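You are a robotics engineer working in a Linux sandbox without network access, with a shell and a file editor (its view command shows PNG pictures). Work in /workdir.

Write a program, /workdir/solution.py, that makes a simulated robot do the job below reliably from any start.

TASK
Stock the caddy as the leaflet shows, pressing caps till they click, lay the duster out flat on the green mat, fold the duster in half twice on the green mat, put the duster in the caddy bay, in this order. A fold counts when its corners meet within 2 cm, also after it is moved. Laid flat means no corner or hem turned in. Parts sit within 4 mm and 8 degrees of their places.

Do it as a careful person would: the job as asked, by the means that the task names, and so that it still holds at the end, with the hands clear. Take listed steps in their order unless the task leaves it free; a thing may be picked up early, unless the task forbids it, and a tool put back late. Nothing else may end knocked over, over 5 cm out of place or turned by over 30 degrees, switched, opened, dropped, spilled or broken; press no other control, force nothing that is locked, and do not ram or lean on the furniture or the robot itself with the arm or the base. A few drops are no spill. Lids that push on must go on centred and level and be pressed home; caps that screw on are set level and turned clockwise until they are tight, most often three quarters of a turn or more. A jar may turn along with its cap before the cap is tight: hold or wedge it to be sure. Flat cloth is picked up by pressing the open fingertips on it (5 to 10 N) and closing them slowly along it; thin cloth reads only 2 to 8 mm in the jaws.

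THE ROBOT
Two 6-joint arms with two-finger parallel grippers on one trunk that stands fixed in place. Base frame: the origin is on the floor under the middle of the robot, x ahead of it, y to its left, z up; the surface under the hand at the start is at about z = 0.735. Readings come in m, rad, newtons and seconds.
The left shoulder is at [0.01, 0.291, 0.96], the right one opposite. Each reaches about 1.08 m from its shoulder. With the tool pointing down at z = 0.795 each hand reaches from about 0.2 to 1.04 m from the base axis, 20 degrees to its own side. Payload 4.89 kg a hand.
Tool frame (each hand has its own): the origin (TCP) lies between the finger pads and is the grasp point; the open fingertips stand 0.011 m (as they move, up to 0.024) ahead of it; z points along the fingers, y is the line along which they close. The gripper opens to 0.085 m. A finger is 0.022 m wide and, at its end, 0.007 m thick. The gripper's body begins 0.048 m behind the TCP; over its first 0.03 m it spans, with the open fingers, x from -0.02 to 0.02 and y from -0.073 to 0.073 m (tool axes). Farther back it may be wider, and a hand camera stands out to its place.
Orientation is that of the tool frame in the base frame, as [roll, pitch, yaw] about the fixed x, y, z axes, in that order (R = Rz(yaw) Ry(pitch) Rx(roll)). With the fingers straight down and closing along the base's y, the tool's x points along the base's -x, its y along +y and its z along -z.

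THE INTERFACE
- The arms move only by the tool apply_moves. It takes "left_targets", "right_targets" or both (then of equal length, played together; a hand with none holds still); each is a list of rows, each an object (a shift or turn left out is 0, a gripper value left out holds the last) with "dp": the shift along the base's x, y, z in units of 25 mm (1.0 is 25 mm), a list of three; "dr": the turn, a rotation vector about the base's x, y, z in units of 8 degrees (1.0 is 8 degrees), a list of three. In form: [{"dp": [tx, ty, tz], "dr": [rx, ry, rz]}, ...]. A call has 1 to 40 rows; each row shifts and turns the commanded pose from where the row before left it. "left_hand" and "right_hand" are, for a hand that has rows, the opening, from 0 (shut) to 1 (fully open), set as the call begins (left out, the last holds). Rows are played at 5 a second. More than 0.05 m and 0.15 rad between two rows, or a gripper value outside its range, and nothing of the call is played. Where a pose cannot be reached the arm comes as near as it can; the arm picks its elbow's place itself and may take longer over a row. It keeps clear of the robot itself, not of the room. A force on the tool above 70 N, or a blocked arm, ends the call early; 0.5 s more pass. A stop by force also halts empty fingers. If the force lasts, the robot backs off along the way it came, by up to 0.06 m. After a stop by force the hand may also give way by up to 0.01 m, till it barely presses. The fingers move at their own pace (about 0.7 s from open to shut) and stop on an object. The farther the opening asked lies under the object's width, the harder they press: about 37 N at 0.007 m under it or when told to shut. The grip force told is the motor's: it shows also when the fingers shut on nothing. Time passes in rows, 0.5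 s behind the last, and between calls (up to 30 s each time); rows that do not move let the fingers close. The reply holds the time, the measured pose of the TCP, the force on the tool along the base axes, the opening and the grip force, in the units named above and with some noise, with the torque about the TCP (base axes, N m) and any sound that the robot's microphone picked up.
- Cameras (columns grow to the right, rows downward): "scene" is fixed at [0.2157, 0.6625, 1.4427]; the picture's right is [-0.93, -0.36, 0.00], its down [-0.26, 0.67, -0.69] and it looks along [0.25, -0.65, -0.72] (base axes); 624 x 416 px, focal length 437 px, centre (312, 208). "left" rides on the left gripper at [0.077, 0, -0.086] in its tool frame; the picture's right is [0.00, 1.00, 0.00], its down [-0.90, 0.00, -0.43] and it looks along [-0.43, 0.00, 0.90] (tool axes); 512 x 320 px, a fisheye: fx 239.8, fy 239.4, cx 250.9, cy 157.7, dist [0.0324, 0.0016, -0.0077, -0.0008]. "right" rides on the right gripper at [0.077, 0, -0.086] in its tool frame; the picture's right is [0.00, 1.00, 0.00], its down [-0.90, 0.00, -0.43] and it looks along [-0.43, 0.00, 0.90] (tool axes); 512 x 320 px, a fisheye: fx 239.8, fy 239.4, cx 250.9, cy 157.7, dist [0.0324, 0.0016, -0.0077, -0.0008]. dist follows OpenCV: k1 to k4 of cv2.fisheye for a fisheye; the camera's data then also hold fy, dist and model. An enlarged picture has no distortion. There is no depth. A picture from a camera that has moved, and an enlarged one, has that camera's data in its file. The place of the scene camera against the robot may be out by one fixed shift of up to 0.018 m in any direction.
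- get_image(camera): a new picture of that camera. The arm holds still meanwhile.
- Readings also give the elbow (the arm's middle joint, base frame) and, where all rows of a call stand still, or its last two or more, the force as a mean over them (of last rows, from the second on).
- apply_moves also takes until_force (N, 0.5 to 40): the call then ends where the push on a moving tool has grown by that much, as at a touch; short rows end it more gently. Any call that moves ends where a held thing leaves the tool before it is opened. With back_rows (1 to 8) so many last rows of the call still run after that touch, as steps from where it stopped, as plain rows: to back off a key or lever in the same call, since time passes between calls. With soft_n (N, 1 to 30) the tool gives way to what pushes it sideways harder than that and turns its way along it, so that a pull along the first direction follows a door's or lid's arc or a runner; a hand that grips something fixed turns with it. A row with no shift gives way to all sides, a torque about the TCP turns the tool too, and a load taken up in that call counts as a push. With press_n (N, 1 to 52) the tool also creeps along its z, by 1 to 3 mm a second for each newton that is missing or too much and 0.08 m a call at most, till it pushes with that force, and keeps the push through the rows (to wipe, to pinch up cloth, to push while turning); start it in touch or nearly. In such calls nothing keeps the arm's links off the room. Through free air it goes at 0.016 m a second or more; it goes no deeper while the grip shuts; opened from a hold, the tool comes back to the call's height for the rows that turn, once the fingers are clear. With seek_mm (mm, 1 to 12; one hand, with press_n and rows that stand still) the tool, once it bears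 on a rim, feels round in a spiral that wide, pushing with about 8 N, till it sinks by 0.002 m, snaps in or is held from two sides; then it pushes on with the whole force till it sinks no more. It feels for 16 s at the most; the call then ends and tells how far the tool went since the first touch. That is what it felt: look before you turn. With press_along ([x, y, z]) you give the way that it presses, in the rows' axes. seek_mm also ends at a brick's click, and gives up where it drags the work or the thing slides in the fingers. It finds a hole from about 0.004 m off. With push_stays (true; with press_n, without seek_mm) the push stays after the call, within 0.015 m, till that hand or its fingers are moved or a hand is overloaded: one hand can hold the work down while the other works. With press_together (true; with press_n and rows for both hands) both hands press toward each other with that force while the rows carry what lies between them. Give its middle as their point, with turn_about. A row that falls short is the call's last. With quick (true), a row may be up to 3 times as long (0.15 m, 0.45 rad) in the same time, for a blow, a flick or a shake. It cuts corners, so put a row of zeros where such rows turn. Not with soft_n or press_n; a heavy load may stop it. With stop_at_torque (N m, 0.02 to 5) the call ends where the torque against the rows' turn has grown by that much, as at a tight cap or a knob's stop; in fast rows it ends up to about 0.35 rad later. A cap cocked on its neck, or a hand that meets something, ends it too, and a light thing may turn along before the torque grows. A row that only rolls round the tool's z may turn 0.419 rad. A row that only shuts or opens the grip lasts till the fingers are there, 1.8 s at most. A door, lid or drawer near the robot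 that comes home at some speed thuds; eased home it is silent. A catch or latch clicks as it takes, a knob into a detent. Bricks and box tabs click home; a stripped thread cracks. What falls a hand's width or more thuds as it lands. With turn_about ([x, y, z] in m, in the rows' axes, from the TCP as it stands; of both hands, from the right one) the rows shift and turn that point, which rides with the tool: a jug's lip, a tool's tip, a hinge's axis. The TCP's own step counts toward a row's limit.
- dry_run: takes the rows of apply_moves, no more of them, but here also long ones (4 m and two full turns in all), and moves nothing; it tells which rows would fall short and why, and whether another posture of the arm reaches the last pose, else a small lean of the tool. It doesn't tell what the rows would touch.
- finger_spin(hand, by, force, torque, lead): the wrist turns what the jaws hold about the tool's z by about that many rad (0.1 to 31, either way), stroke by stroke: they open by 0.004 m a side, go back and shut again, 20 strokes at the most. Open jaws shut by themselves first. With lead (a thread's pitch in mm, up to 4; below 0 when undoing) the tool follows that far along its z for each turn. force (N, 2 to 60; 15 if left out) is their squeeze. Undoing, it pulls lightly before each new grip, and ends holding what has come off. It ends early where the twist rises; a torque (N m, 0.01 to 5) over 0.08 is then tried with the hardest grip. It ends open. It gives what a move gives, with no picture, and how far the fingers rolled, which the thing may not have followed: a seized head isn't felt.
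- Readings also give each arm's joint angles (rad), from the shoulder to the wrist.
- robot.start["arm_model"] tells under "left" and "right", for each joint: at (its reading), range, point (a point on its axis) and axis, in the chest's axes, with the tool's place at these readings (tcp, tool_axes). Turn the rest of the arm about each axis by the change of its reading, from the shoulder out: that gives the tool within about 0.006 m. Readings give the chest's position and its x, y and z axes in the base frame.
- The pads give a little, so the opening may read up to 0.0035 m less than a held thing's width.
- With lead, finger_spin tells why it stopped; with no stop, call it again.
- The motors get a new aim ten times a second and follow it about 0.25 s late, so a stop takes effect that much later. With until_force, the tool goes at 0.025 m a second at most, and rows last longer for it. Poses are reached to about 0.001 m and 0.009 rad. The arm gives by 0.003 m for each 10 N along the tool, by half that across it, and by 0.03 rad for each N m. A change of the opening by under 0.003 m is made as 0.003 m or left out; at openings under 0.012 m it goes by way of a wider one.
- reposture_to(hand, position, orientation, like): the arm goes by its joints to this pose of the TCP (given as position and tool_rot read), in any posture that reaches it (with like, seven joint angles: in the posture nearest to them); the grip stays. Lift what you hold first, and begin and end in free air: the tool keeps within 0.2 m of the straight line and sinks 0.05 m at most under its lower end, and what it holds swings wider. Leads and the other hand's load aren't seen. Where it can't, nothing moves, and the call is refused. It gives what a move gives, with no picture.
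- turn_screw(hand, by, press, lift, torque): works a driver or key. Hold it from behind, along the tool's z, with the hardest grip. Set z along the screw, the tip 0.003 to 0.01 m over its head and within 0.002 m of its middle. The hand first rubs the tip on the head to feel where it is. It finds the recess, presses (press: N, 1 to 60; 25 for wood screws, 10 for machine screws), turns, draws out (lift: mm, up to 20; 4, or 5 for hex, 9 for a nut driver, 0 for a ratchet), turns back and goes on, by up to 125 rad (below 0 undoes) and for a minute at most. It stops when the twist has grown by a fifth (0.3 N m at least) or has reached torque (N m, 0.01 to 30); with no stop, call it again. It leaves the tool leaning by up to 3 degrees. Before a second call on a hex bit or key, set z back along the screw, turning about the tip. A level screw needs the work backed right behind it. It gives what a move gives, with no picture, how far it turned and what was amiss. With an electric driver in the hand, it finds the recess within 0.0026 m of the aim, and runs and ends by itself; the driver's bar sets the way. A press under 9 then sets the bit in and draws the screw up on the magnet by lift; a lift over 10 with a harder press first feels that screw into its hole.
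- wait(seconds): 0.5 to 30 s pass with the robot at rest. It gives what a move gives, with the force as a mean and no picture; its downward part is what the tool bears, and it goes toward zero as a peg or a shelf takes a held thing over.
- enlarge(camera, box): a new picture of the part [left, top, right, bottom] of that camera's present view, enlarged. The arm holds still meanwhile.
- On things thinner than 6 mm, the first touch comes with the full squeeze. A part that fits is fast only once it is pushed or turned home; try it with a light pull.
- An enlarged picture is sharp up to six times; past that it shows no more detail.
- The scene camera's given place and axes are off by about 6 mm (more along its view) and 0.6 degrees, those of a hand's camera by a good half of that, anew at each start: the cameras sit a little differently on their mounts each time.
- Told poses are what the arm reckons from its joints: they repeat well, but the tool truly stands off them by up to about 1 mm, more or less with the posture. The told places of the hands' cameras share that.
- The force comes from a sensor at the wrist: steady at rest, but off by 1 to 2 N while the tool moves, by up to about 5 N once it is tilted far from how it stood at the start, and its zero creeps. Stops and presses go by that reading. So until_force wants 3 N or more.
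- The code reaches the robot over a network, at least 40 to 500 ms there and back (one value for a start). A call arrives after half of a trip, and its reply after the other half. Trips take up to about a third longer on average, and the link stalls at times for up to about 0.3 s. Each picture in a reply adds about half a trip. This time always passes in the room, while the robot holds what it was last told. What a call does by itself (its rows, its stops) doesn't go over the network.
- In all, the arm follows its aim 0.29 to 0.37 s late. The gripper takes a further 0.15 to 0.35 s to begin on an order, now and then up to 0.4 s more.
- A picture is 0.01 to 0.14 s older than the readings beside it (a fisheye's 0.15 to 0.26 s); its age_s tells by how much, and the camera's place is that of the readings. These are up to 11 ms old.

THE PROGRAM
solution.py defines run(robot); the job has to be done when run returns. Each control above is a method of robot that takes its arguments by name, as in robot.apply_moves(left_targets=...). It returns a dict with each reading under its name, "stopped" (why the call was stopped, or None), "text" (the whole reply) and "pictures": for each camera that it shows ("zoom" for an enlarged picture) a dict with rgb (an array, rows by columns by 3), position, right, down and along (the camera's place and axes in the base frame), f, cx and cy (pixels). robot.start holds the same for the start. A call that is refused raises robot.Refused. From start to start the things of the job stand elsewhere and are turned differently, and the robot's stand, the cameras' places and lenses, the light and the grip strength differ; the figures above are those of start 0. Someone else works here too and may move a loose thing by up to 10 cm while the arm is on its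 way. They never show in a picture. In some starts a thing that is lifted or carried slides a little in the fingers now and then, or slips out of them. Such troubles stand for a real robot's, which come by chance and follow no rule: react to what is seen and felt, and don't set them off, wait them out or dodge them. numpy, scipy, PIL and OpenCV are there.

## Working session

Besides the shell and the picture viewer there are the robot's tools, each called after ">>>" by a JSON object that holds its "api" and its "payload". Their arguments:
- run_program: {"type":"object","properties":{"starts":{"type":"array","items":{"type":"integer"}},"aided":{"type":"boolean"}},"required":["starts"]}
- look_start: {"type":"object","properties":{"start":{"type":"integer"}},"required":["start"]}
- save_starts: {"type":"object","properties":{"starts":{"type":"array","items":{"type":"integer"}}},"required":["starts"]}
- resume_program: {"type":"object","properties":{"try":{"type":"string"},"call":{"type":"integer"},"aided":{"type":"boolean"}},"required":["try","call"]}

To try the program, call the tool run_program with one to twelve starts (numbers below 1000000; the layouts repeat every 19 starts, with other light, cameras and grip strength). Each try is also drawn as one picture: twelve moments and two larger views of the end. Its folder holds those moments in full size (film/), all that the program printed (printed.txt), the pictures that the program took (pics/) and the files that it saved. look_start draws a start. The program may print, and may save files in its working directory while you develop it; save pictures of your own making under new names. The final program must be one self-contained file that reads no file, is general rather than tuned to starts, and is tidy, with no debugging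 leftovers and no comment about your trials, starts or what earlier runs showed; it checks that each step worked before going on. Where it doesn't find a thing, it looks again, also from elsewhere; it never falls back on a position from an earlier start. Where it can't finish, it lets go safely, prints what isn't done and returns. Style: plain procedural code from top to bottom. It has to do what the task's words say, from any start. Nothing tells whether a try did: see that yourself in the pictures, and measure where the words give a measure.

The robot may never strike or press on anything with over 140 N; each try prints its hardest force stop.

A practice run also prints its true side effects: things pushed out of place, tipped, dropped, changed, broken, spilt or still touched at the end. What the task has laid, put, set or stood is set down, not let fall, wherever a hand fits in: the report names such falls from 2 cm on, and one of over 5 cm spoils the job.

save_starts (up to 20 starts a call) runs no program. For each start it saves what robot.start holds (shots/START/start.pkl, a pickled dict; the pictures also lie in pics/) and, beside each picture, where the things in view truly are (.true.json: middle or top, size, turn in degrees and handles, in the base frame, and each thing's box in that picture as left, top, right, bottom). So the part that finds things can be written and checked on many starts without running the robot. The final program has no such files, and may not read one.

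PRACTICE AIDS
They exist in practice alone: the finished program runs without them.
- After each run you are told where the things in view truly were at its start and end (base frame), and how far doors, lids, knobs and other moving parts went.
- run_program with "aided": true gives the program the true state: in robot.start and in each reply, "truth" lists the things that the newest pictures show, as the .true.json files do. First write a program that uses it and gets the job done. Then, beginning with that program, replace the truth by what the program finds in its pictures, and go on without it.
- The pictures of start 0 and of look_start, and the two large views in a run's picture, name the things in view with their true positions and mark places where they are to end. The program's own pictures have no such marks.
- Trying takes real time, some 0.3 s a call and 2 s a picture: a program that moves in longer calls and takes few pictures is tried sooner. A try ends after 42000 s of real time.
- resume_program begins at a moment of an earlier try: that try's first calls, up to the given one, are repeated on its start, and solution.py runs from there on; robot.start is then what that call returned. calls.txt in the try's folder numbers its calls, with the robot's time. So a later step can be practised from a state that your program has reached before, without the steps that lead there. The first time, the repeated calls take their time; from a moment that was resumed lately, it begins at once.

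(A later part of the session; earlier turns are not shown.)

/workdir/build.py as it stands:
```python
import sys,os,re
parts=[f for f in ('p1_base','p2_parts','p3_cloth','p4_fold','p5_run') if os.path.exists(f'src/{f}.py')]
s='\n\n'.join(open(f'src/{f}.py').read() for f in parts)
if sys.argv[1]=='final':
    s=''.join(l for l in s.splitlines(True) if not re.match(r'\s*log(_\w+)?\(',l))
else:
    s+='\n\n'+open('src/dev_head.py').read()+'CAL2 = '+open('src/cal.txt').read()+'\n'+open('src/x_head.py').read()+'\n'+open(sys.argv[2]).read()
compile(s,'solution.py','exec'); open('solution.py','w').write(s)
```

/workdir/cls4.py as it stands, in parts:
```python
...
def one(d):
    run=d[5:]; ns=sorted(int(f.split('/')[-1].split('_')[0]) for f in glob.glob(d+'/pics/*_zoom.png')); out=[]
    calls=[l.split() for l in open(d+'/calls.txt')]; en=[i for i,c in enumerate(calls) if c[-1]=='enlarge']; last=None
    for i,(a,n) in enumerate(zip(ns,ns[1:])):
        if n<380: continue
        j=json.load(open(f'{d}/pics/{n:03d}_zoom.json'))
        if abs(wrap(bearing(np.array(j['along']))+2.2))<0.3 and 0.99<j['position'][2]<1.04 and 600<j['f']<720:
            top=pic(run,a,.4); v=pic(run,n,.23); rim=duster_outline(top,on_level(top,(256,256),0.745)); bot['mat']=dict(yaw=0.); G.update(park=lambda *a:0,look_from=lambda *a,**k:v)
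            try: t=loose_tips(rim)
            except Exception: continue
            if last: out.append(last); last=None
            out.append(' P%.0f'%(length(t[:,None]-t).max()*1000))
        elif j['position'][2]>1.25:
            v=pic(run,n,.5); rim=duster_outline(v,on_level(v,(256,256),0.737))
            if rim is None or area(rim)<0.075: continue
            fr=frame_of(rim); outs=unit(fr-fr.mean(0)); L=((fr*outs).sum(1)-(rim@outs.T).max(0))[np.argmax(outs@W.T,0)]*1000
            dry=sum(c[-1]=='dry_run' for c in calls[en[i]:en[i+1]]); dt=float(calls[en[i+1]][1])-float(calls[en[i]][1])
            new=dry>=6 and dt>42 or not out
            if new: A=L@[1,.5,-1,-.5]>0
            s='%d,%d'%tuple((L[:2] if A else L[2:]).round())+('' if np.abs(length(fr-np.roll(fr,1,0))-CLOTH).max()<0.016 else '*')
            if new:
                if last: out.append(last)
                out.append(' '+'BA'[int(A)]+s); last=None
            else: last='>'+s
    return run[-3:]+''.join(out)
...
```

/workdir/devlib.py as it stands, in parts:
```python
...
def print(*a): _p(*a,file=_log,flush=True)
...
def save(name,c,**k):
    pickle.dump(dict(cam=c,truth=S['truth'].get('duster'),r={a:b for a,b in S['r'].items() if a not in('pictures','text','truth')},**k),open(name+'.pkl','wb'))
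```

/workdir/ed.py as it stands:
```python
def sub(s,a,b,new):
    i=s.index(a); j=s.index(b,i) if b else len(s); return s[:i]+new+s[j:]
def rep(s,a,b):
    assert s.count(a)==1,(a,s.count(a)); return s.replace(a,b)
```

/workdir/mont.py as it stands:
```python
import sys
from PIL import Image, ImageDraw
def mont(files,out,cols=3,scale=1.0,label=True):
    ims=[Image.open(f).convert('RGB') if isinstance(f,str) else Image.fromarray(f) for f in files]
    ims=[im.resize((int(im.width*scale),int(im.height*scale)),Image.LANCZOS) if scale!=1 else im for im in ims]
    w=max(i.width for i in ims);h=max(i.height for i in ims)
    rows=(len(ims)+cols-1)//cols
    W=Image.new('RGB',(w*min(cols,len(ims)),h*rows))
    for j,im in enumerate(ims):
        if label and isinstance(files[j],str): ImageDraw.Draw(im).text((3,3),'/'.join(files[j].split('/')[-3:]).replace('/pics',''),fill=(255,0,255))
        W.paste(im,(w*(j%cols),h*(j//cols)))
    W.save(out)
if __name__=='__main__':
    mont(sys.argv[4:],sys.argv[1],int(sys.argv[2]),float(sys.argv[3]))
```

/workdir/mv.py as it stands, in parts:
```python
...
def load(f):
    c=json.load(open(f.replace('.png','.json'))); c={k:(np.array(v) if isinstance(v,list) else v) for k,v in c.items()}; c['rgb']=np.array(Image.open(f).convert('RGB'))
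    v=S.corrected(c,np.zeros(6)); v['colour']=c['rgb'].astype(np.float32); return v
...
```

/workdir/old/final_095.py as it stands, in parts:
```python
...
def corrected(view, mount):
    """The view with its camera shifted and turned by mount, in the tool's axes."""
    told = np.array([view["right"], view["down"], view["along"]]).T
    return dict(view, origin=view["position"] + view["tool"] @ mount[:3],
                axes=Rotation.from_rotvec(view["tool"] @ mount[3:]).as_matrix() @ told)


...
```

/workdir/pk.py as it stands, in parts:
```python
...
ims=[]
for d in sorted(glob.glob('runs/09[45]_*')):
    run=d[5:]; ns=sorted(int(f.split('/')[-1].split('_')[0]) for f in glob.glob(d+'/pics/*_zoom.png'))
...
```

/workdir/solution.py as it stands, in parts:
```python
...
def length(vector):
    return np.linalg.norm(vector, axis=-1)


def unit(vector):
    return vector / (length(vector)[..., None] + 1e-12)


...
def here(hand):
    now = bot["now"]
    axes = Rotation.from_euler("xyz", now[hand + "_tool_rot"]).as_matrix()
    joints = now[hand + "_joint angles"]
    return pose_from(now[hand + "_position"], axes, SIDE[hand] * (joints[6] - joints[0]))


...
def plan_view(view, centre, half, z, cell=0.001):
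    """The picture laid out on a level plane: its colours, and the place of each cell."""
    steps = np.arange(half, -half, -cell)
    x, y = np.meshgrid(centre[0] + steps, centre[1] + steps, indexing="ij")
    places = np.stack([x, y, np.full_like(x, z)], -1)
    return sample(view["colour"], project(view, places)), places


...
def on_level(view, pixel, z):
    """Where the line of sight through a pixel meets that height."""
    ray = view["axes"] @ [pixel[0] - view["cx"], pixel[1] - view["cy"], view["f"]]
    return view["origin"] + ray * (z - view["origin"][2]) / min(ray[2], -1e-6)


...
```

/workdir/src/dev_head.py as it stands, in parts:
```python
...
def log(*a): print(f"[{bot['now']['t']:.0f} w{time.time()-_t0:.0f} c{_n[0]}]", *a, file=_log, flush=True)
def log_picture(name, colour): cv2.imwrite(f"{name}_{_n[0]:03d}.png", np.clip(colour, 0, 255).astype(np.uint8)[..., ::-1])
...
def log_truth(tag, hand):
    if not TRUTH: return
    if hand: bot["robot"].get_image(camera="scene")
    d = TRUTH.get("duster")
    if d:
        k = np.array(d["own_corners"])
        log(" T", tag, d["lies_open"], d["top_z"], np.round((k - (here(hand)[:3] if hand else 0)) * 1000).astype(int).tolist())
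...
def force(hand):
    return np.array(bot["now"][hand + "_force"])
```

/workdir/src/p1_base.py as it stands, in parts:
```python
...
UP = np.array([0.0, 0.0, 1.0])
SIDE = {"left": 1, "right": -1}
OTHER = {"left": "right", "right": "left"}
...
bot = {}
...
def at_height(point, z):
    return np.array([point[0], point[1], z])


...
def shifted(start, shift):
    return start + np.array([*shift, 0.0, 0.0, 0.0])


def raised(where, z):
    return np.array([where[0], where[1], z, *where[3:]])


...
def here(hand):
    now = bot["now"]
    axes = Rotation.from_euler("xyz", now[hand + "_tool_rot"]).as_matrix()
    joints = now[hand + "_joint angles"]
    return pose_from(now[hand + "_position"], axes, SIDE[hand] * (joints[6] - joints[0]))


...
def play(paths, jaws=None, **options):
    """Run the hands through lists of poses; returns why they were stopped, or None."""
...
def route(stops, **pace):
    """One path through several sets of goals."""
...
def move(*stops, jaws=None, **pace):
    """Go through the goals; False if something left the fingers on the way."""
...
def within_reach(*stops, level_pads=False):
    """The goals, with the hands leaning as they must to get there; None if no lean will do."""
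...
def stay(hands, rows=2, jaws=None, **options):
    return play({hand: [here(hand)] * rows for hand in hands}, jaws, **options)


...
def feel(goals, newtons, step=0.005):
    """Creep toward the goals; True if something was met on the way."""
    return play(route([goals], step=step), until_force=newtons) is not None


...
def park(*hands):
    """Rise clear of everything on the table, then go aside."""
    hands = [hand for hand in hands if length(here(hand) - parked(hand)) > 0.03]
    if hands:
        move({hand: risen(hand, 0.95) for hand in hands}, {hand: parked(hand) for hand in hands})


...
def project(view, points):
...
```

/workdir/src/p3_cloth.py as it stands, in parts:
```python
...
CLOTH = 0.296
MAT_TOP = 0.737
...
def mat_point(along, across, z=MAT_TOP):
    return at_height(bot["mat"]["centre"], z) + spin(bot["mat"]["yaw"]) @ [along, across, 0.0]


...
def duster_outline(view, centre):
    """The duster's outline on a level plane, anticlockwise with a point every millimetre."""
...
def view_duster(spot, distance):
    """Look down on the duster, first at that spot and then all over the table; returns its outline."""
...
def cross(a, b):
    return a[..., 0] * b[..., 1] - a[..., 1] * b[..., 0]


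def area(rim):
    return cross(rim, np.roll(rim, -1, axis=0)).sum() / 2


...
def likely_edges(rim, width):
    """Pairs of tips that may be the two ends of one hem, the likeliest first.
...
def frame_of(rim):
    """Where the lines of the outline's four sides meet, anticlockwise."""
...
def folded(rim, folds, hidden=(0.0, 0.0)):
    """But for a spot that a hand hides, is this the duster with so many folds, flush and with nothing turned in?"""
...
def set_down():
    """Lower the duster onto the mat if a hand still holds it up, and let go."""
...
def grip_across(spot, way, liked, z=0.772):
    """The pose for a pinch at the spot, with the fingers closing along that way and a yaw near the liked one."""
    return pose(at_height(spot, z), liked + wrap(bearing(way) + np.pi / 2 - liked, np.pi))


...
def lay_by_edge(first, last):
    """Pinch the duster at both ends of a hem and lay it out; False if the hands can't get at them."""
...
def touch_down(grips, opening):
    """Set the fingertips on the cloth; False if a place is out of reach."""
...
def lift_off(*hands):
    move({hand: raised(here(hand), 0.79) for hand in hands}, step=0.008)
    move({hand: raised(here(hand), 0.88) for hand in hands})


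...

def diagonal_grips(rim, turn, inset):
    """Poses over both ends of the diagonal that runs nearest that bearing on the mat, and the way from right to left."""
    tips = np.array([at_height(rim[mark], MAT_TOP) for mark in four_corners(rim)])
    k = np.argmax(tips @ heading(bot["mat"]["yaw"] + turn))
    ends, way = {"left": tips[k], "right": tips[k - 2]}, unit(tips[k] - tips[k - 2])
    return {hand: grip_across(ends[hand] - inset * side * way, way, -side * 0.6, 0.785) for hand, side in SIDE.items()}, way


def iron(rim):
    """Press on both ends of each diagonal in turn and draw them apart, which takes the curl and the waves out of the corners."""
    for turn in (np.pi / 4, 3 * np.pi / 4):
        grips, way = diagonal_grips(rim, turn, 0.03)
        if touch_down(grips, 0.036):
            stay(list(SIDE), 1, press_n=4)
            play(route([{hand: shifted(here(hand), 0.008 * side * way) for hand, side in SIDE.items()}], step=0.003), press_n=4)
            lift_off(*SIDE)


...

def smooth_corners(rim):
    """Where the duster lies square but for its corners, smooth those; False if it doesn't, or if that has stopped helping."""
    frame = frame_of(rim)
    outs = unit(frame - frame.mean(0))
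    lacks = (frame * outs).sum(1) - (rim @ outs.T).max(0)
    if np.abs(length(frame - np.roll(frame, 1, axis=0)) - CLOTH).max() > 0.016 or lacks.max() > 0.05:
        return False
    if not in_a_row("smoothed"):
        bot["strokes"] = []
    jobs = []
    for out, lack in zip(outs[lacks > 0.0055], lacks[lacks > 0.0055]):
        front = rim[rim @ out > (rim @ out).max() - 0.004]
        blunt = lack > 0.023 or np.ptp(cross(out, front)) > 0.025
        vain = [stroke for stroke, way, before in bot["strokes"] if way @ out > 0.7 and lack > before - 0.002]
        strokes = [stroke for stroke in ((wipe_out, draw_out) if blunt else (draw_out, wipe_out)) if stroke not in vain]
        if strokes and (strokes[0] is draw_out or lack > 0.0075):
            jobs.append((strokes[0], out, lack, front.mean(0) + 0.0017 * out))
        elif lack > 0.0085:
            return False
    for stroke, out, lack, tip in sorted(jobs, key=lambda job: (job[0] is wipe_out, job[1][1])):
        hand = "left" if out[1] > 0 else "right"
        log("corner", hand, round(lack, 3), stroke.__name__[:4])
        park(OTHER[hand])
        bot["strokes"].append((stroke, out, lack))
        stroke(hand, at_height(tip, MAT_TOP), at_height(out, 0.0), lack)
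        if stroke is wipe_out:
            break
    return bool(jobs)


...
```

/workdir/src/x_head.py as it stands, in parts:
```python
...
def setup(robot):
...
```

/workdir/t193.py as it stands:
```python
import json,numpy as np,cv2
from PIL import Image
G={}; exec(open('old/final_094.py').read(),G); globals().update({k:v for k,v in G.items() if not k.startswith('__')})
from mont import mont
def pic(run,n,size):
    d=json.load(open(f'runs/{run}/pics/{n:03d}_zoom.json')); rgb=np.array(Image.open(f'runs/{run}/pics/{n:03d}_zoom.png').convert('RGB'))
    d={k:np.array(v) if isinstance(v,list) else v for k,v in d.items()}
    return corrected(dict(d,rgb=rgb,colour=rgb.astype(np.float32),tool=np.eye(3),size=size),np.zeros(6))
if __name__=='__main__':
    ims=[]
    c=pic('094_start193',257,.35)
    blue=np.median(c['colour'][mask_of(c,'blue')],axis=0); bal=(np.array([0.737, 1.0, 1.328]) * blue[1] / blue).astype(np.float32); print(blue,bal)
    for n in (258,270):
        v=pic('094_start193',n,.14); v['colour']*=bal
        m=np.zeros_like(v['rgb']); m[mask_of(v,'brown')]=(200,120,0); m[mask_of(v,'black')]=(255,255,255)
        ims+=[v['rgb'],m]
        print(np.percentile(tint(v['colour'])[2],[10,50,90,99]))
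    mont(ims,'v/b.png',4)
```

View /workdir/v/b.png

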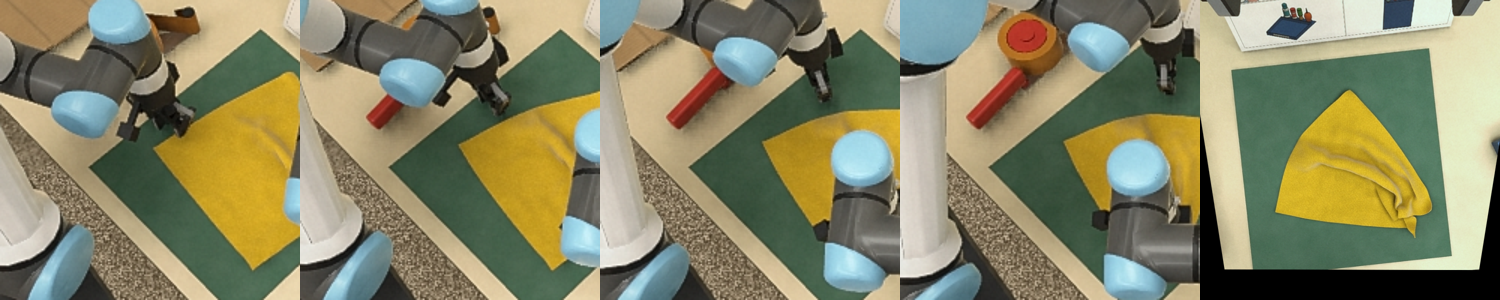

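```bash
cd /workdir
python3 - <<'E'
from ed import *
s=open('src/p3_cloth.py').read()
old=open('old/final_095.py').read()
iron=old[old.index('def iron(rim):'):old.index('def smooth_corners(rim):')]
s=sub(s,'def diagonal_grips(','def smooth_corners(rim):',iron)
open('src/p3_cloth.py','w').write(s)
E
python3 build.py final; diff solution.py old/final_095.py | grep -c '^<'
cat > gv.py <<'E'
# gv.py: for each smoothing sequence that gave up: crops of the worst corner, first and last view
import glob,sys,pickle
from multiprocessing import Pool
exec(open('t193.py').read().replace('old/final_094.py','old/final_095.py').split("if __name")[0])
W=np.array([[1,1],[-1,-1],[1,-1],[-1,1]])
def one(d):
    run=d[5:]; ns=sorted(int(f.split('/')[-1].split('_')[0]) for f in glob.glob(d+'/pics/*_zoom.png')); out=[]
    calls=[l.split() for l in open(d+'/calls.txt')]; en=[i for i,c in enumerate(calls) if c[-1]=='enlarge']
    for i,(a,n) in enumerate(zip(ns,ns[1:])):
        if n<380: continue
        j=json.load(open(f'{d}/pics/{n:03d}_zoom.json'))
        if j['position'][2]>1.25:
            v=pic(run,n,.5); rim=duster_outline(v,on_level(v,(256,256),0.737))
            if rim is None or area(rim)<0.075: continue
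            fr=frame_of(rim); outs=unit(fr-fr.mean(0)); o=np.argmax(outs@W.T,0); L=((fr*outs).sum(1)-(rim@outs.T).max(0))[o]*1000
            dry=sum(c[-1]=='dry_run' for c in calls[en[i]:en[i+1]]); dt=float(calls[en[i+1]][1])-float(calls[en[i]][1])
            if dry>=6 and dt>42 or not out: out.append([])
            out[-1].append(dict(run=run,n=n,L=L,rim=rim,sq=np.abs(length(fr-np.roll(fr,1,0))-CLOTH).max()<0.016,flat=folded(rim,0),crops=[plan_view(v,c-0.03*u,0.045,0.738,0.0006)[0].astype(np.uint8) for c,u in zip(fr[o],outs[o])]))
    return out
if __name__=='__main__':
    with Pool(2) as p: S=sum(p.map(one,sorted(glob.glob('runs/09[45]_*'))),[])
    pickle.dump(S,open('seqs.pkl','wb'))
    for q in S:
        print(q[0]['run'][-3:],q[0]['n'],'ok ' if q[-1]['flat'] else 'BAD',' > '.join(','.join('%d'%x for x in e['L'].round())+'*'*(not e['sq']) for e in q))
E
python3 gv.py
```

```text
8
190 562 BAD 13,13,6,6 > 13,14,1,3 > 5,14,1,3 > 18,12,2,8 > 20,12,2,4 > 16,12,1,4
190 762 BAD 1,3,20,17 > 2,3,9,17 > 2,3,9,17 > 3,6,11,19
190 851 BAD 10,16,8,3 > 11,19,9,4 > 8,15,2,4 > 11,17,2,3
190 956 BAD 5,15,3,1 > 5,12,3,1 > 5,12,2,1 > 5,9,2,2 > 6,12,3,1
190 1046 BAD 4,2,21,5 > 4,2,12,5 > 4,2,12,5 > 4,4,12,6
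190 1121 BAD 9,11,4,2 > 4,12,4,2 > 5,11,4,2
190 1188 ok  7,8,5,4 > 7,6,5,4 > 3,7,2,1
191 638 BAD 23,13,0,-3*
191 668 BAD 37,1,10,0*
191 698 ok  3,4,20,11 > 3,3,5,12 > 3,4,5,6 > 4,3,3,4
192 528 ok  14,6,2,9 > 15,2,1,7 > 9,1,1,6 > 9,1,2,6 > 2,1,1,5 > 1,0,2,5
192 984 ok  4,2,13,12 > 3,1,6,7 > -1,0,7,5
194 570 ok  10,5,2,2 > 3,5,2,2 > 3,3,1,0
195 556 BAD 4,26,13,7*
195 586 ok  19,4,5,4 > 6,4,5,4 > 3,0,3,1
196 594 BAD 12,12,7,6 > 8,6,2,4 > 8,6,3,4 > 18,6,3,3
196 702 BAD 8,-10,32,12*
196 746 ok  14,12,4,9 > 13,7,4,3 > 7,8,4,3 > 6,7,1,2
198 633 ok  5,31,2,1 > 5,5,2,1 > 1,3,2,-1
199 513 ok  11,9,2,4 > 4,6,2,4 > 6,6,0,1
200 531 ok  12,3,3,2 > 13,2,3,2 > 8,3,2,2 > 9,2,2,2 > 1,3,2,3 > 1,0,1,2
201 538 ok  13,19,2,4 > 5,11,2,3 > 5,5,3,3 > 3,4,2,2
202 505 BAD 0,3,2,6*
202 536 ok  0,1,18,3 > 0,1,7,3 > 1,2,3,4
203 537 BAD -17,19,15,5*
203 567 BAD 20,16,1,3 > 8,11,2,3 > 11,8,2,3 > 12,8,1,3 > 10,8,2,3 > 10,8,1,3
203 701 ok  1,3,14,7 > 2,3,14,7 > 2,3,9,7 > 2,3,7,7 > 1,1,6,2
203 923 BAD 0,7,25,3 > 0,2,19,3 > 0,2,14,4 > 0,2,11,4 > 0,2,10,3 > 0,2,11,3
203 1041 ok  14,12,3,2 > 10,7,3,1 > 11,7,2,2 > 7,7,2,2 > 10,7,0,4 > 10,7,0,4 > 6,7,0,4 > 6,7,0,1
204 554 BAD 6,19,7,3*
204 598 BAD 25,6,2,5 > 20,4,1,6 > 20,4,1,5 > 21,3,2,2
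204 696 BAD 3,3,14,18 > 3,2,10,20 > 3,2,10,8 > 2,2,11,6
204 802 ok  6,6,1,5 > 5,7,-2,2
205 591 ok  12,2,5,4 > 4,1,5,5 > 4,2,1,1
206 732 ok  22,4,3,2 > 21,4,3,1 > 14,3,3,2 > 5,4,3,4 > 7,2,1,2 > 7,2,1,1 > 8,2,1,2 > 4,2,1,2 > 7,1,1,0 > 7,1,1,0 > 8,1,2,-1 > 4,1,1,0 > 7,1,2,0 > 7,1,1,0 > 8,1,2,0 > 4,1,1,0 > 8,1,0,1 > 8,1,0,0 > 8,1,0,0 > 5,1,0,1 > 7,0,1,0
206 1216 BAD -5,9,15,12 > -3,15,14,23
206 1281 ok  2,9,23,14 > 2,2,9,2 > 2,2,5,2 > -1,0,5,2
207 517 BAD -24,10,0,1*
207 547 ok  7,1,4,0 > 1,1,4,-1 > 1,1,2,0
208 548 BAD 3,1,18,1 > 2,1,17,1 > 2,2,19,1
208 613 BAD 12,11,4,4 > 11,12,3,3 > 12,10,4,3
208 681 ok  4,3,10,11 > 4,4,4,3 > 1,1,3,3
209 725 BAD 22,24,11,5 > 21,31,1,6 > 10,32,2,6
209 815 BAD 15,17,8,3 > 13,20,7,4 > 14,9,7,4 > 14,9,7,2
209 923 BAD 1,5,10,11 > 1,3,4,11 > 1,3,4,10 > 1,3,4,12
209 1001 ok  13,12,-1,5 > 4,8,-2,5 > 5,7,-1,3
209 1185 BAD 25,11,2,6 > 25,13,4,5 > 19,6,4,3 > 19,5,3,4 > 18,5,3,3
209 1309 BAD 3,4,24,15 > 5,4,19,15 > 5,5,18,15 > 4,8,18,30
209 1421 BAD 37,17,3,4 > 37,11,2,4 > 21,9,2,4 > 22,9,2,3 > 22,26,4,7 > 22,18,3,2 > 21,7,4,2 > 20,7,4,3 > 20,7,3,2
209 1654 BAD 2,5,20,20 > 1,5,11,20 > 1,5,10,14 > 1,4,10,12 > 2,5,12,4
209 1785 BAD 9,12,0,3 > 6,13,1,3 > 5,11,1,3 > 5,11,1,3
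209 1874 ok  16,7,1,2 > 16,6,1,2 > 12,6,1,2 > 12,6,0,3 > 3,7,1,3 > 7,7,1,1
209 2167 BAD -1,1,22,23 > -1,1,7,18 > -1,1,4,19 > 0,2,4,22 > 0,5,30,14 > -1,6,7,11 > 0,5,7,10 > -1,6,6,13
209 2373 BAD 3,7,16,9 > 3,3,16,10 > 3,3,11,11 > 3,3,12,10 > 3,4,4,18
209 2489 BAD 10,12,5,3 > 10,11,5,4 > 5,19,6,4
211 527 ok  18,8,13,2 > 4,5,13,2 > 4,5,3,3 > 4,5,1,-1
211 849 BAD 5,10,1,6*
211 879 BAD 6,2,9,13 > 6,2,8,11 > 0,2,6,11 > 0,2,8,9 > -1,2,9,10
211 1013 BAD 21,13,9,1 > 20,14,3,1 > 6,13,3,1
211 1093 ok  7,12,2,3 > 4,8,3,4 > 3,8,1,4
212 564 ok  6,5,1,1 > 3,3,-2,2
212 791 BAD -2,6,26,5 > -1,3,12,6 > -1,4,15,6 > -1,3,13,6
212 881 BAD 21,12,-2,0 > 21,7,-2,0 > 10,3,-2,-1 > 14,4,-3,0 > 12,3,-3,0
212 978 BAD -1,0,22,11 > 1,1,23,15 > 0,0,17,14
212 1063 BAD 23,14,-4,1 > 23,9,-3,0 > 14,6,-4,0 > 14,6,-4,0 > 14,6,-4,0
212 1173 BAD -1,1,20,17 > 0,0,11,21 > 1,0,9,21
212 1257 BAD 16,16,8,2 > 6,13,3,2 > 7,17,3,2 > 7,21,6,2
212 1361 BAD 11,20,4,3 > 12,13,4,3 > 12,13,4,3 > 8,14,4,2
212 1446 BAD 5,16,1,5 > 3,21,2,4 > 4,19,4,5
212 1517 BAD 13,19,2,2 > 13,13,1,2 > 13,14,1,2 > 6,13,1,2
212 1602 BAD 5,16,0,7 > 7,20,4,3 > 7,20,4,2
212 1683 BAD 12,20,3,2 > 12,13,3,3 > 12,14,3,2 > 7,14,3,2
212 1768 BAD 5,16,6,5 > 5,21,1,4 > 6,17,2,4
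212 1839 BAD 12,19,0,1 > 12,13,0,1 > 12,13,0,1 > 7,14,1,1
212 1924 BAD 5,16,2,4 > 5,20,3,4 > 5,18,4,3
212 1987 BAD 15,20,5,3 > 11,14,5,3 > 11,14,5,3 > 7,13,4,3
212 2091 BAD 5,15,7,7 > 5,19,1,5 > 5,20,1,5
212 2171 BAD 12,20,2,0 > 12,13,2,0 > 12,14,2,0 > 7,14,3,0
212 2256 BAD 3,3,30,7
212 2285 BAD 12,26,1,4 > 12,23,3,2 > 10,20,3,2 > 10,21,3,3 > 5,21,3,3
212 2406 BAD 7,23,1,4 > 6,22,3,4 > 2,22,3,4
212 2481 BAD 12,22,1,3 > 12,15,1,2 > 11,15,1,3
216 575 ok  7,3,8,2 > 8,2,3,3 > 8,2,3,3 > 3,1,3,3 > 1,1,1,2
```

```bash
cd /workdir; python3 - <<'E'
import pickle,numpy as np,cv2
from PIL import Image
S=pickle.load(open('seqs.pkl','rb'))
T=[]
for q in S:
    e=q[-1]
    if e['flat'] or not e['sq'] or (e['run'].endswith('212') and e['n']>1500): continue
    for k in np.flatnonzero(e['L']>8.5):
        im=np.hstack([q[0]['crops'][k],e['crops'][k]]).copy()
        cv2.putText(im,f"{e['run'][-3:]} {q[0]['n']} {'FL NR FR NL'.split()[k]} {q[0]['L'][k]:.0f}>{e['L'][k]:.0f}",(60,80),0,.45,(0,0,255),1); T.append(im)
W=Image.new('RGB',(306*5,154*((len(T)+4)//5)))
for i,m in enumerate(T): W.paste(Image.fromarray(m),(306*(i%5),154*(i//5)))
W.save('v/b.png'); print(len(T),W.size)
E
```

```text
47 (1530, 1540)
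```

View /workdir/v/b.png

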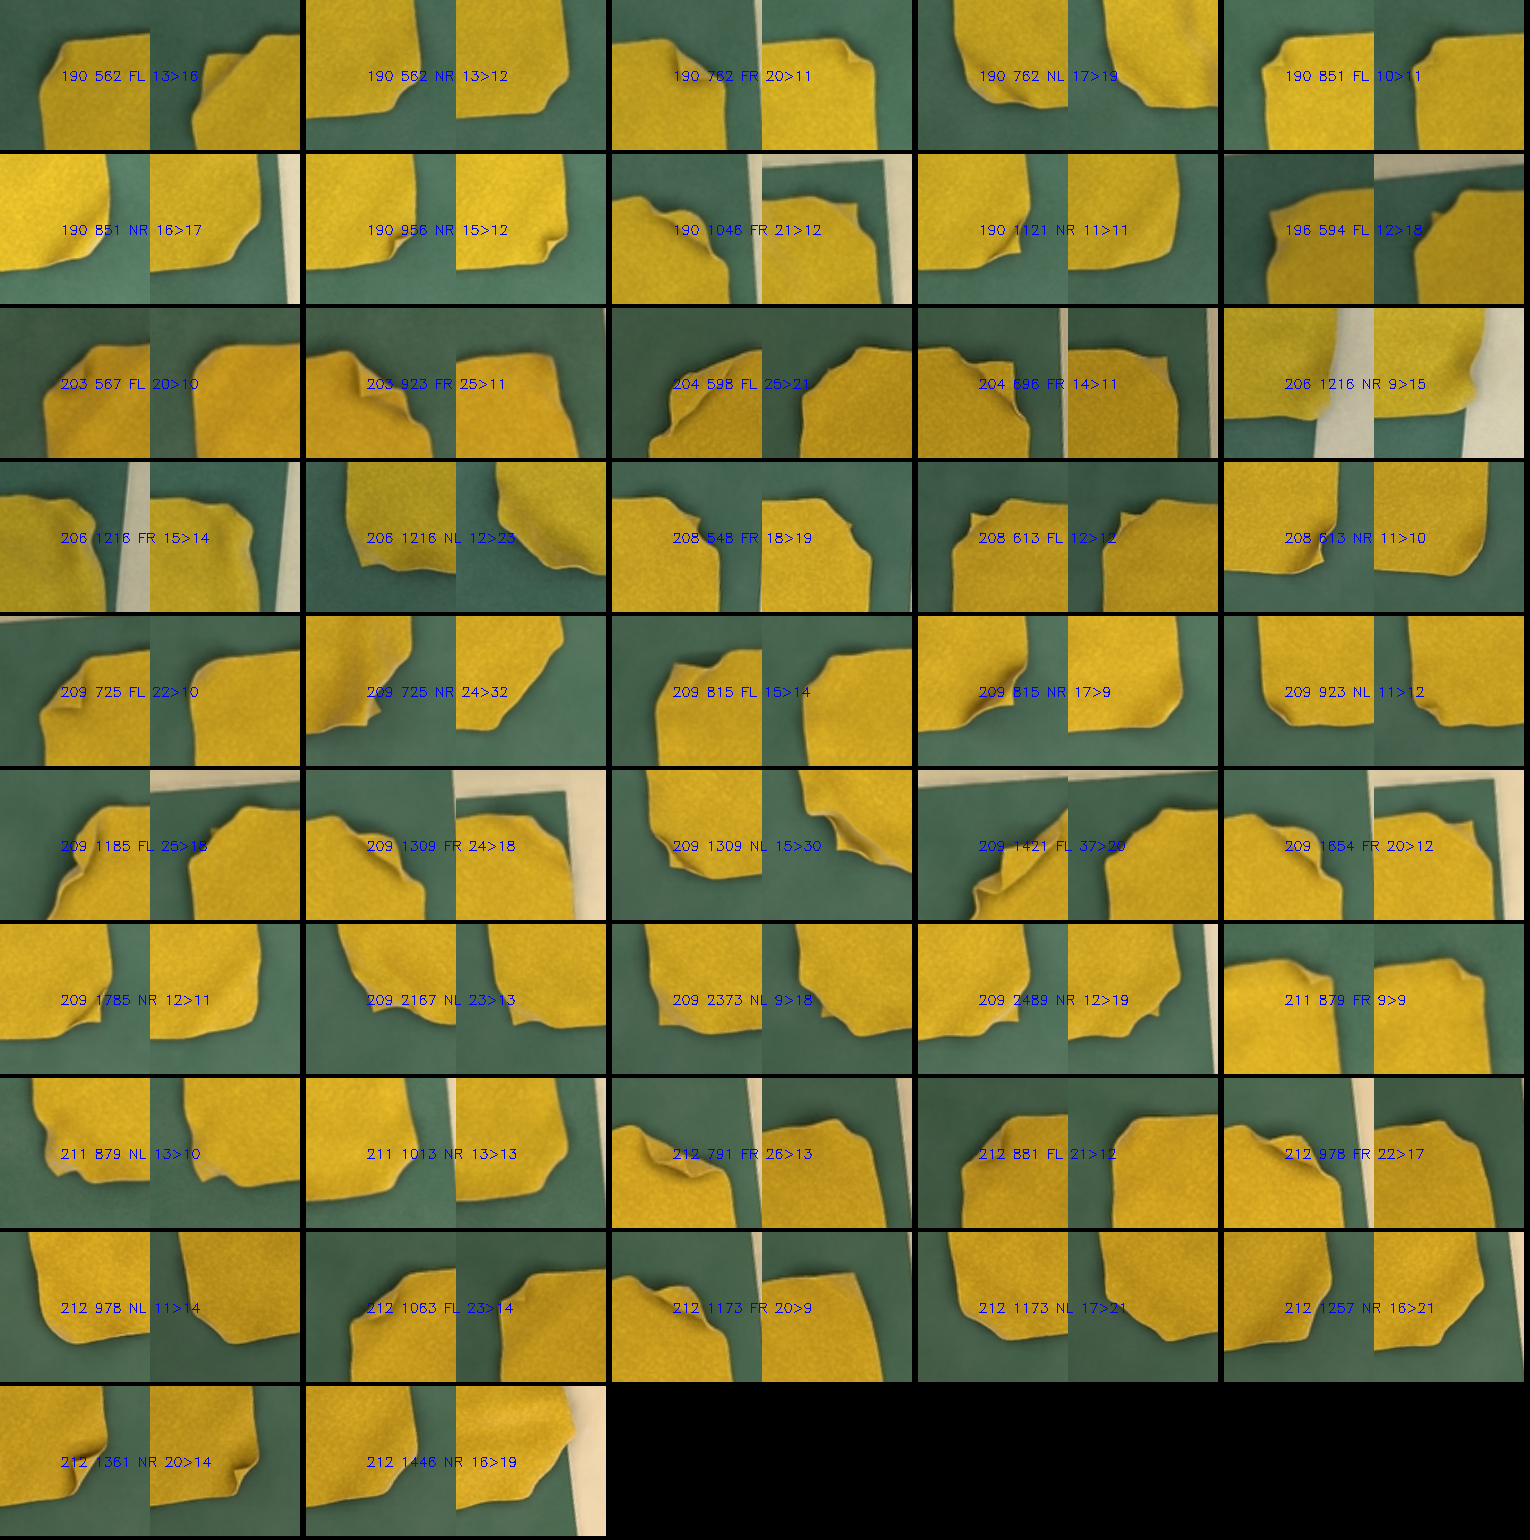

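```bash
cd /workdir
cat > src/m_rub.py <<'E'
def rub_out(hand, tip, out, lack):
    aside = np.cross(out, UP)
    aside = -aside * np.sign(aside[0])
    corner = tip + lack * out + 0.0215 * aside
    back = max(0.049, 2 * lack + 0.011)

    def pad_at(run, height):
        return {hand: grip_across(corner - run * out, aside, -SIDE[hand] * 0.0, 0.7605 + height)}

    stops = within_reach(pad_at(back - 0.014, 0.12), pad_at(back - 0.014, 0.03), pad_at(back - 0.014, 0.014), pad_at(back - 0.006, 0.010), pad_at(back, 0.004), level_pads=True)
    if not stops: return
    move(*stops[:2], jaws={hand: 0.036})
    play(route(stops[2:], step=0.004))
    feel({hand: raised(here(hand), 0.752)}, 3)
    log("floor", here(hand)[2].round(4)); log_truth("rolled", hand)
    low = shifted(here(hand), 0.0035 * UP)
    play(route([{hand: low}, {hand: shifted(low, (back - 0.015) * out)}], step=0.005))
    log("slid", here(hand)[2].round(4), force(hand)); log_truth("slid", hand)
    feel({hand: raised(here(hand), 0.752)}, 3)
    stay([hand], 1, press_n=5)
    log("pressed", here(hand)[2].round(4))
    lift_off(hand)

def pin_out(hand, tip, out, lack):
    if touch_down({hand: grip_across(tip - 0.025 * out, out, -SIDE[hand] * 0.6, 0.785)}, 0.036):
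        stay([hand], 2, press_n=5)
        log_truth("pinned", hand)
        start = here(hand)
        for run in np.linspace(0.0, lack + 0.008, 4)[1:]:
            play({hand: [raised(shifted(start, -run / 2 * out), here(hand)[2])]}, {hand: 0.036 + run}, press_n=5)
        play(route([{hand: shifted(here(hand), lack * out)}], step=0.004), press_n=4)
        log_truth("drawn", hand)
        lift_off(hand)

def shot(point):
    p = bot.get("scene") or bot["robot"].get_image(camera="scene")["pictures"]["scene"]; bot["scene"] = p
    u, v = project(dict(p, origin=p["position"], axes=np.array([p["right"], p["down"], p["along"]]).T), point)
    log_picture("shot", bot["robot"].enlarge(camera="scene", box=[float(u - 35), float(v - 35), float(u + 35), float(v + 35)])["pictures"]["zoom"]["rgb"])

def state():
    rim = view_duster(mat_point(0.0, 0.0), 0.55)
    frame = frame_of(rim); outs = unit(frame - frame.mean(0)); lacks = (frame * outs).sum(1) - (rim @ outs.T).max(0)
    log("LACKS", (lacks[np.argmax(outs @ np.array([[1, 1], [-1, -1], [1, -1], [-1, 1]]).T, 0)] * 1000).round())
    return rim, outs, lacks

def apply(stroke, rim, outs, lacks, least):
    for out, lack in zip(outs[lacks > least], lacks[lacks > least]):
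        front = rim[rim @ out > (rim @ out).max() - 0.004]
        hand = "left" if out[1] > 0 else "right"; park(OTHER[hand])
        log("corner", hand, round(lack, 3), stroke.__name__)
        stroke(hand, at_height(front.mean(0) + 0.0017 * out, MAT_TOP), at_height(out, 0.0), lack)

def run(robot):
    try:
        robot = setup(robot)
        rim, outs, lacks = state()
        apply(rub_out, rim, outs, lacks, lacks.max() - 1e-5)
        rim, outs, lacks = state()
        for _ in range(2):
            edges = sorted(likely_edges(rim, 0.05), key=lambda e: e[0]["point"][0] + e[1]["point"][0])
            any(lay_by_edge(*e) for e in edges); set_down()
            rim, outs, lacks = state()
            for stroke in (rub_out, pin_out):
                if lacks.max() < 0.006 or lacks.max() > 0.05: break
                apply(stroke, rim, outs, lacks, 0.006)
                rim, outs, lacks = state()
    except Exception:
        log("FAILED", traceback.format_exc()[-600:])
    raise KeyError("dev")
E
python3 build.py dev src/m_rub.py
```

```text
(no output)
```

>>> {"api": "resume_program", "payload": {"try": "093_start139", "call": 206, "aided": true}}

```text
start 139: the program crashed; ended at 612 s after 190 calls; force stops 0; side effects: none; picture: runs/098_start139/film.png
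truly, at the start (base frame, m): cleaning caddy middle [0.45, 0.02, 0.749], turned 1.0 degrees; cleaner bottle middle [0.683, -0.187, 0.779], turned 134.0 degrees; swab tube middle [0.416, -0.159, 0.77], turned -113.0 degrees; dusting brush middle [0.42, -0.247, 0.775], turned 179.0 degrees; air blower middle [0.491, -0.188, 0.787], turned -41.0 degrees; bottle cap middle [0.605, -0.207, 0.747], turned 1.0 degrees; tube cap middle [0.619, -0.076, 0.745], turned 112.0 degrees; brush cap middle [0.729, -0.095, 0.749], turned 32.0 degrees; duster middle [0.709, 0.032, 0.755], its own corners [[0.651, -0.014, 0.736], [0.624, 0.056, 0.756], [0.795, 0.064, 0.736], [0.777, -0.02, 0.743]], 23% lying open; green mat top [0.484, 0.338, 0.737], turned -84.0 degrees; caddy bay top [0.45, -0.005, 0.742], turned 1.0 degrees; short antenna middle [0.683, -0.324, 0.784], turned 96.0 degrees; radio housing middle [0.621, -0.401, 0.795], turned -84.0 degrees; antenna holder middle [0.683, -0.324, 0.747], turned -84.0 degrees; channel knob middle [0.516, -0.363, 0.745], turned 96.0 degrees; volume knob middle [0.495, -0.445, 0.743], turned 96.0 degrees
truly, at the end (base frame, m): cleaning caddy middle [0.457, -0.108, 0.748], turned 116.0 degrees; cleaner bottle middle [0.683, -0.187, 0.779], turned 134.0 degrees; swab tube middle [0.466, -0.232, 0.77], turned -158.0 degrees; dusting brush middle [0.421, -0.25, 0.775], turned 178.0 degrees; air blower middle [0.588, -0.223, 0.787], turned -69.0 degrees; bottle cap middle [0.609, -0.205, 0.747], turned 3.0 degrees; tube cap middle [0.619, -0.076, 0.745], turned 112.0 degrees; brush cap middle [0.729, -0.095, 0.749], turned 32.0 degrees; duster middle [0.489, 0.332, 0.738], its own corners [[0.611, 0.495, 0.738], [0.628, 0.215, 0.75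], [0.361, 0.174, 0.738], [0.341, 0.453, 0.747]], 97% lying open; green mat top [0.484, 0.338, 0.737], turned -84.0 degrees; caddy bay top [0.479, -0.097, 0.741], turned 116.0 degrees; radio housing middle [0.621, -0.401, 0.795], turned -84.0 degrees; volume knob middle [0.495, -0.445, 0.743], turned 96.0 degrees; channel knob middle [0.516, -0.363, 0.745], turned 96.0 degrees; short antenna middle [0.683, -0.324, 0.784], turned 96.0 degrees; antenna holder middle [0.683, -0.324, 0.747], turned -84.0 degrees
truly, parts that move: spares carton right wall turns from 90 (shut) to 0 (open) degrees: 2 at the start, 2 to 2 on the way, 2 at the end; spares carton right bottom flap turns from 90 (shut) to 0 (open) degrees: -0 at the start, -0 to -0 on the way, -0 at the end; spares carton right top flap turns from 90 (shut) to 0 (open) degrees: -0 at the start, -0 to -0 on the way, -0 at the end; spares carton back top flap turns from 90 (shut) to 0 (open) degrees: 0 at the start, 0 to 0 on the way, 0 at the end; spares carton back wall turns from 90 (shut) to 0 (open) degrees: 178 at the start, 178 to 178 on the way, 178 at the end
Traceback (most recent call last):
  File "solution.py", line 2134, in run
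    raise KeyError("dev")
KeyError: 'dev'
```

```bash
cd /workdir; cat runs/098*/log.txt | sed 's/np.float64//g' | cut -c1-200; cat > cc.py <<'E'
# cc.py RUN: corner crops of each plan picture (rows FL,NR,FR,NL)
import glob,sys,pickle
exec(open('t193.py').read().replace('old/final_094.py','old/final_095.py').split("if __name")[0])
W=np.array([[1,1],[-1,-1],[1,-1],[-1,1]]); cols=[]
for f in sorted(glob.glob(f'runs/{sys.argv[1]}*/views/*.pkl')):
    v=pickle.load(open(f,'rb')); v['colour']=cv2.imdecode(v['png'],1).astype(np.float32); v=corrected(v,np.zeros(6))
    rim=duster_outline(v,on_level(v,(256,256),0.737))
    if rim is None or area(rim)<0.07: continue
    fr=frame_of(rim); outs=unit(fr-fr.mean(0)); o=np.argmax(outs@W.T,0)
    im=np.vstack([plan_view(v,c-0.03*u,0.045,0.738,0.0006)[0].astype(np.uint8) for c,u in zip(fr[o],outs[o])]).copy()
    cv2.putText(im,f[-7:-4],(90,100),0,.5,(0,0,255),1); cols.append(im)
Image.fromarray(np.hstack(cols)).save('v/b.png')
E
python3 cc.py 098
```

```text
[328 w6 c7]  T view 0.99 0.754 [[655, 463, 738], [674, 179, 754], [389, 149, 738], [371, 443, 742]]
[328 w6 c7] LACKS [5. 4. 5. 3.]
[330 w9 c8] corner right 0.005 rub_out
[338 w25 c12] floor 0.7616
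[338 w26 c13]  T rolled 0.99 0.755 [[24, 276, -24], [42, -7, -7], [-242, -38, -24], [-260, 256, -20]]
[341 w37 c14] slid 0.765 [-1.1  0.3  0.1]
[341 w38 c15]  T slid 1.0 0.75 [[-1, 296, -27], [29, 5, -15], [-266, -17, -27], [-286, 276, -23]]
[343 w48 c17] pressed 0.7612
[355 w73 c24]  T view 1.0 0.755 [[656, 461, 738], [679, 175, 755], [391, 148, 738], [371, 441, 742]]
[355 w73 c24] LACKS [6. 3. 5. 3.]
[355 w73 c24] edges [(0.3, [0.65, 0.46], [0.37, 0.44]), (-0.19, [0.37, 0.44], [0.39, 0.15]), (0.38, [0.39, 0.15], [0.68, 0.17]), (0.8, [0.68, 0.17], [0.65, 0.46])]
[355 w74 c25] edge lay flip [(0.9), (2.4)]
[371 w143 c35] STOP stopped in row 1 (left hand): the held thing left the tool; the commanded pose is now the measured one
[378 w178 c36] pinched ['right', 'left'] [0.0024, 0.0011] [0.7633, 0.7645]
[395 w252 c49] pinched ['left'] [0.0019] [0.7657]
[401 w281 c52] span 0.273 [ 0.4 -0.9 -0.3] [ 0.8  1.9 -0.5] 0.0019 0.0024
[401 w282 c53]  T stretched 0.06 1.092 [[-7, 11, -273], [36, -270, -288], [26, -290, -17], [-15, -22, -15]]
[429 w358 c67]  T view 0.99 0.755 [[367, 467, 746], [376, 175, 738], [668, 187, 744], [643, 468, 748]]
[429 w358 c67] LACKS [18.  3.  1.  4.]
[429 w358 c67] corner left 0.018 rub_out
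[436 w376 c71] floor 0.7619
[436 w377 c72]  T rolled 0.99 0.746 [[-246, 9, -16], [-237, -283, -24], [55, -271, -18], [20, 7, -23]]
[439 w387 c73] slid 0.7652 [-0.4  0.4  0.3]
[439 w388 c74]  T slid 1.0 0.746 [[-268, -16, -19], [-259, -308, -27], [33, -296, -21], [6, -15, -27]]
[441 w398 c76] pressed 0.7614
[449 w408 c83]  T view 1.0 0.749 [[367, 467, 746], [376, 175, 738], [668, 187, 744], [642, 468, 738]]
[449 w408 c83] LACKS [16.  2.  1.  4.]
[449 w408 c83] corner left 0.016 pin_out
[456 w419 c88]  T pinned 1.0 0.746 [[-266, 13, -15], [-257, -279, -23], [35, -267, -17], [9, 10, -24]]
[462 w439 c93]  T drawn 1.0 0.747 [[-264, 12, -10], [-255, -279, -19], [35, -265, -12], [14, 16, -19]]
[470 w453 c100]  T view 1.0 0.749 [[369, 468, 747], [378, 177, 738], [668, 191, 745], [647, 473, 738]]
[470 w453 c100] LACKS [14.  3.  2.  4.]
[470 w453 c100] edges [(0.55, [0.65, 0.48], [0.37, 0.47]), (-0.17, [0.37, 0.47], [0.38, 0.18]), (0.29, [0.38, 0.18], [0.67, 0.19]), (1.12, [0.67, 0.19], [0.65, 0.48])]
[470 w453 c101] edge lay flip [(0.8), (2.4)]
[489 w533 c112] pinched ['right', 'left'] [0.0024, 0.0019] [0.7636, 0.7653]
[496 w568 c115] span 0.262 [ 0.1 -0.3 -0.9] [1.  1.1 0.2] 0.0019 0.0024
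[496 w569 c116]  T stretched 0.06 1.083 [[-3, 3, -11], [25, -276, -21], [47, -296, -289], [-3, -22, -290]]
[523 w669 c130]  T view 0.98 0.75 [[634, 478, 738], [649, 203, 748], [377, 156, 738], [359, 439, 750]]
[523 w669 c130] LACKS [ 3.  4. 14. 13.]
[523 w669 c130] corner left 0.013 rub_out
[530 w691 c134] floor 0.7618
[530 w692 c135]  T rolled 0.98 0.751 [[268, 77, -24], [283, -198, -14], [11, -245, -24], [-5, 36, -11]]
[533 w703 c136] slid 0.7644 [ 0.2 -0.3 -0.7]
[533 w704 c137]  T slid 1.0 0.75 [[276, 72, -26], [289, -204, -16], [19, -248, -26], [-5, 36, -14]]
[535 w715 c139] pressed 0.7611
[540 w733 c142] corner right 0.014 rub_out
[548 w757 c146] floor 0.7624
[548 w758 c147]  T rolled 1.0 0.748 [[-7, 298, -24], [-1, 21, -23], [-264, -23, -24], [-283, 261, -14]]
[550 w766 c148] slid 0.7656 [0.1 0.1 0.1]
[550 w767 c149]  T slid 1.0 0.749 [[-32, 318, -28], [-22, 42, -17], [-289, -3, -28], [-308, 281, -18]]
[553 w770 c151] pressed 0.7597
[567 w796 c159]  T view 1.0 0.749 [[612, 497, 738], [622, 221, 749], [355, 176, 738], [336, 460, 748]]
[567 w796 c159] LACKS [ 3.  5. 17. 13.]
[567 w796 c159] corner left 0.013 pin_out
[573 w816 c164]  T pinned 1.0 0.749 [[261, 52, -23], [271, -224, -12], [4, -269, -23], [-12, 9, -23]]
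[579 w851 c169]  T drawn 1.0 0.749 [[262, 50, -19], [272, -226, -8], [5, -270, -19], [-15, 12, -10]]
[585 w866 c172] corner right 0.017 pin_out
[592 w890 c177]  T pinned 1.0 0.75 [[1, 274, -23], [5, -9, -22], [-256, -46, -23], [-275, 236, -14]]
[599 w934 c182]  T drawn 0.97 0.75 [[-2, 273, -18], [14, -7, -6], [-252, -48, -18], [-272, 231, -9]]
[612 w960 c190]  T view 0.97 0.75 [[611, 495, 738], [628, 215, 750], [361, 174, 738], [341, 453, 747]]
[612 w960 c190] LACKS [ 2.  4. 20. 12.]
```

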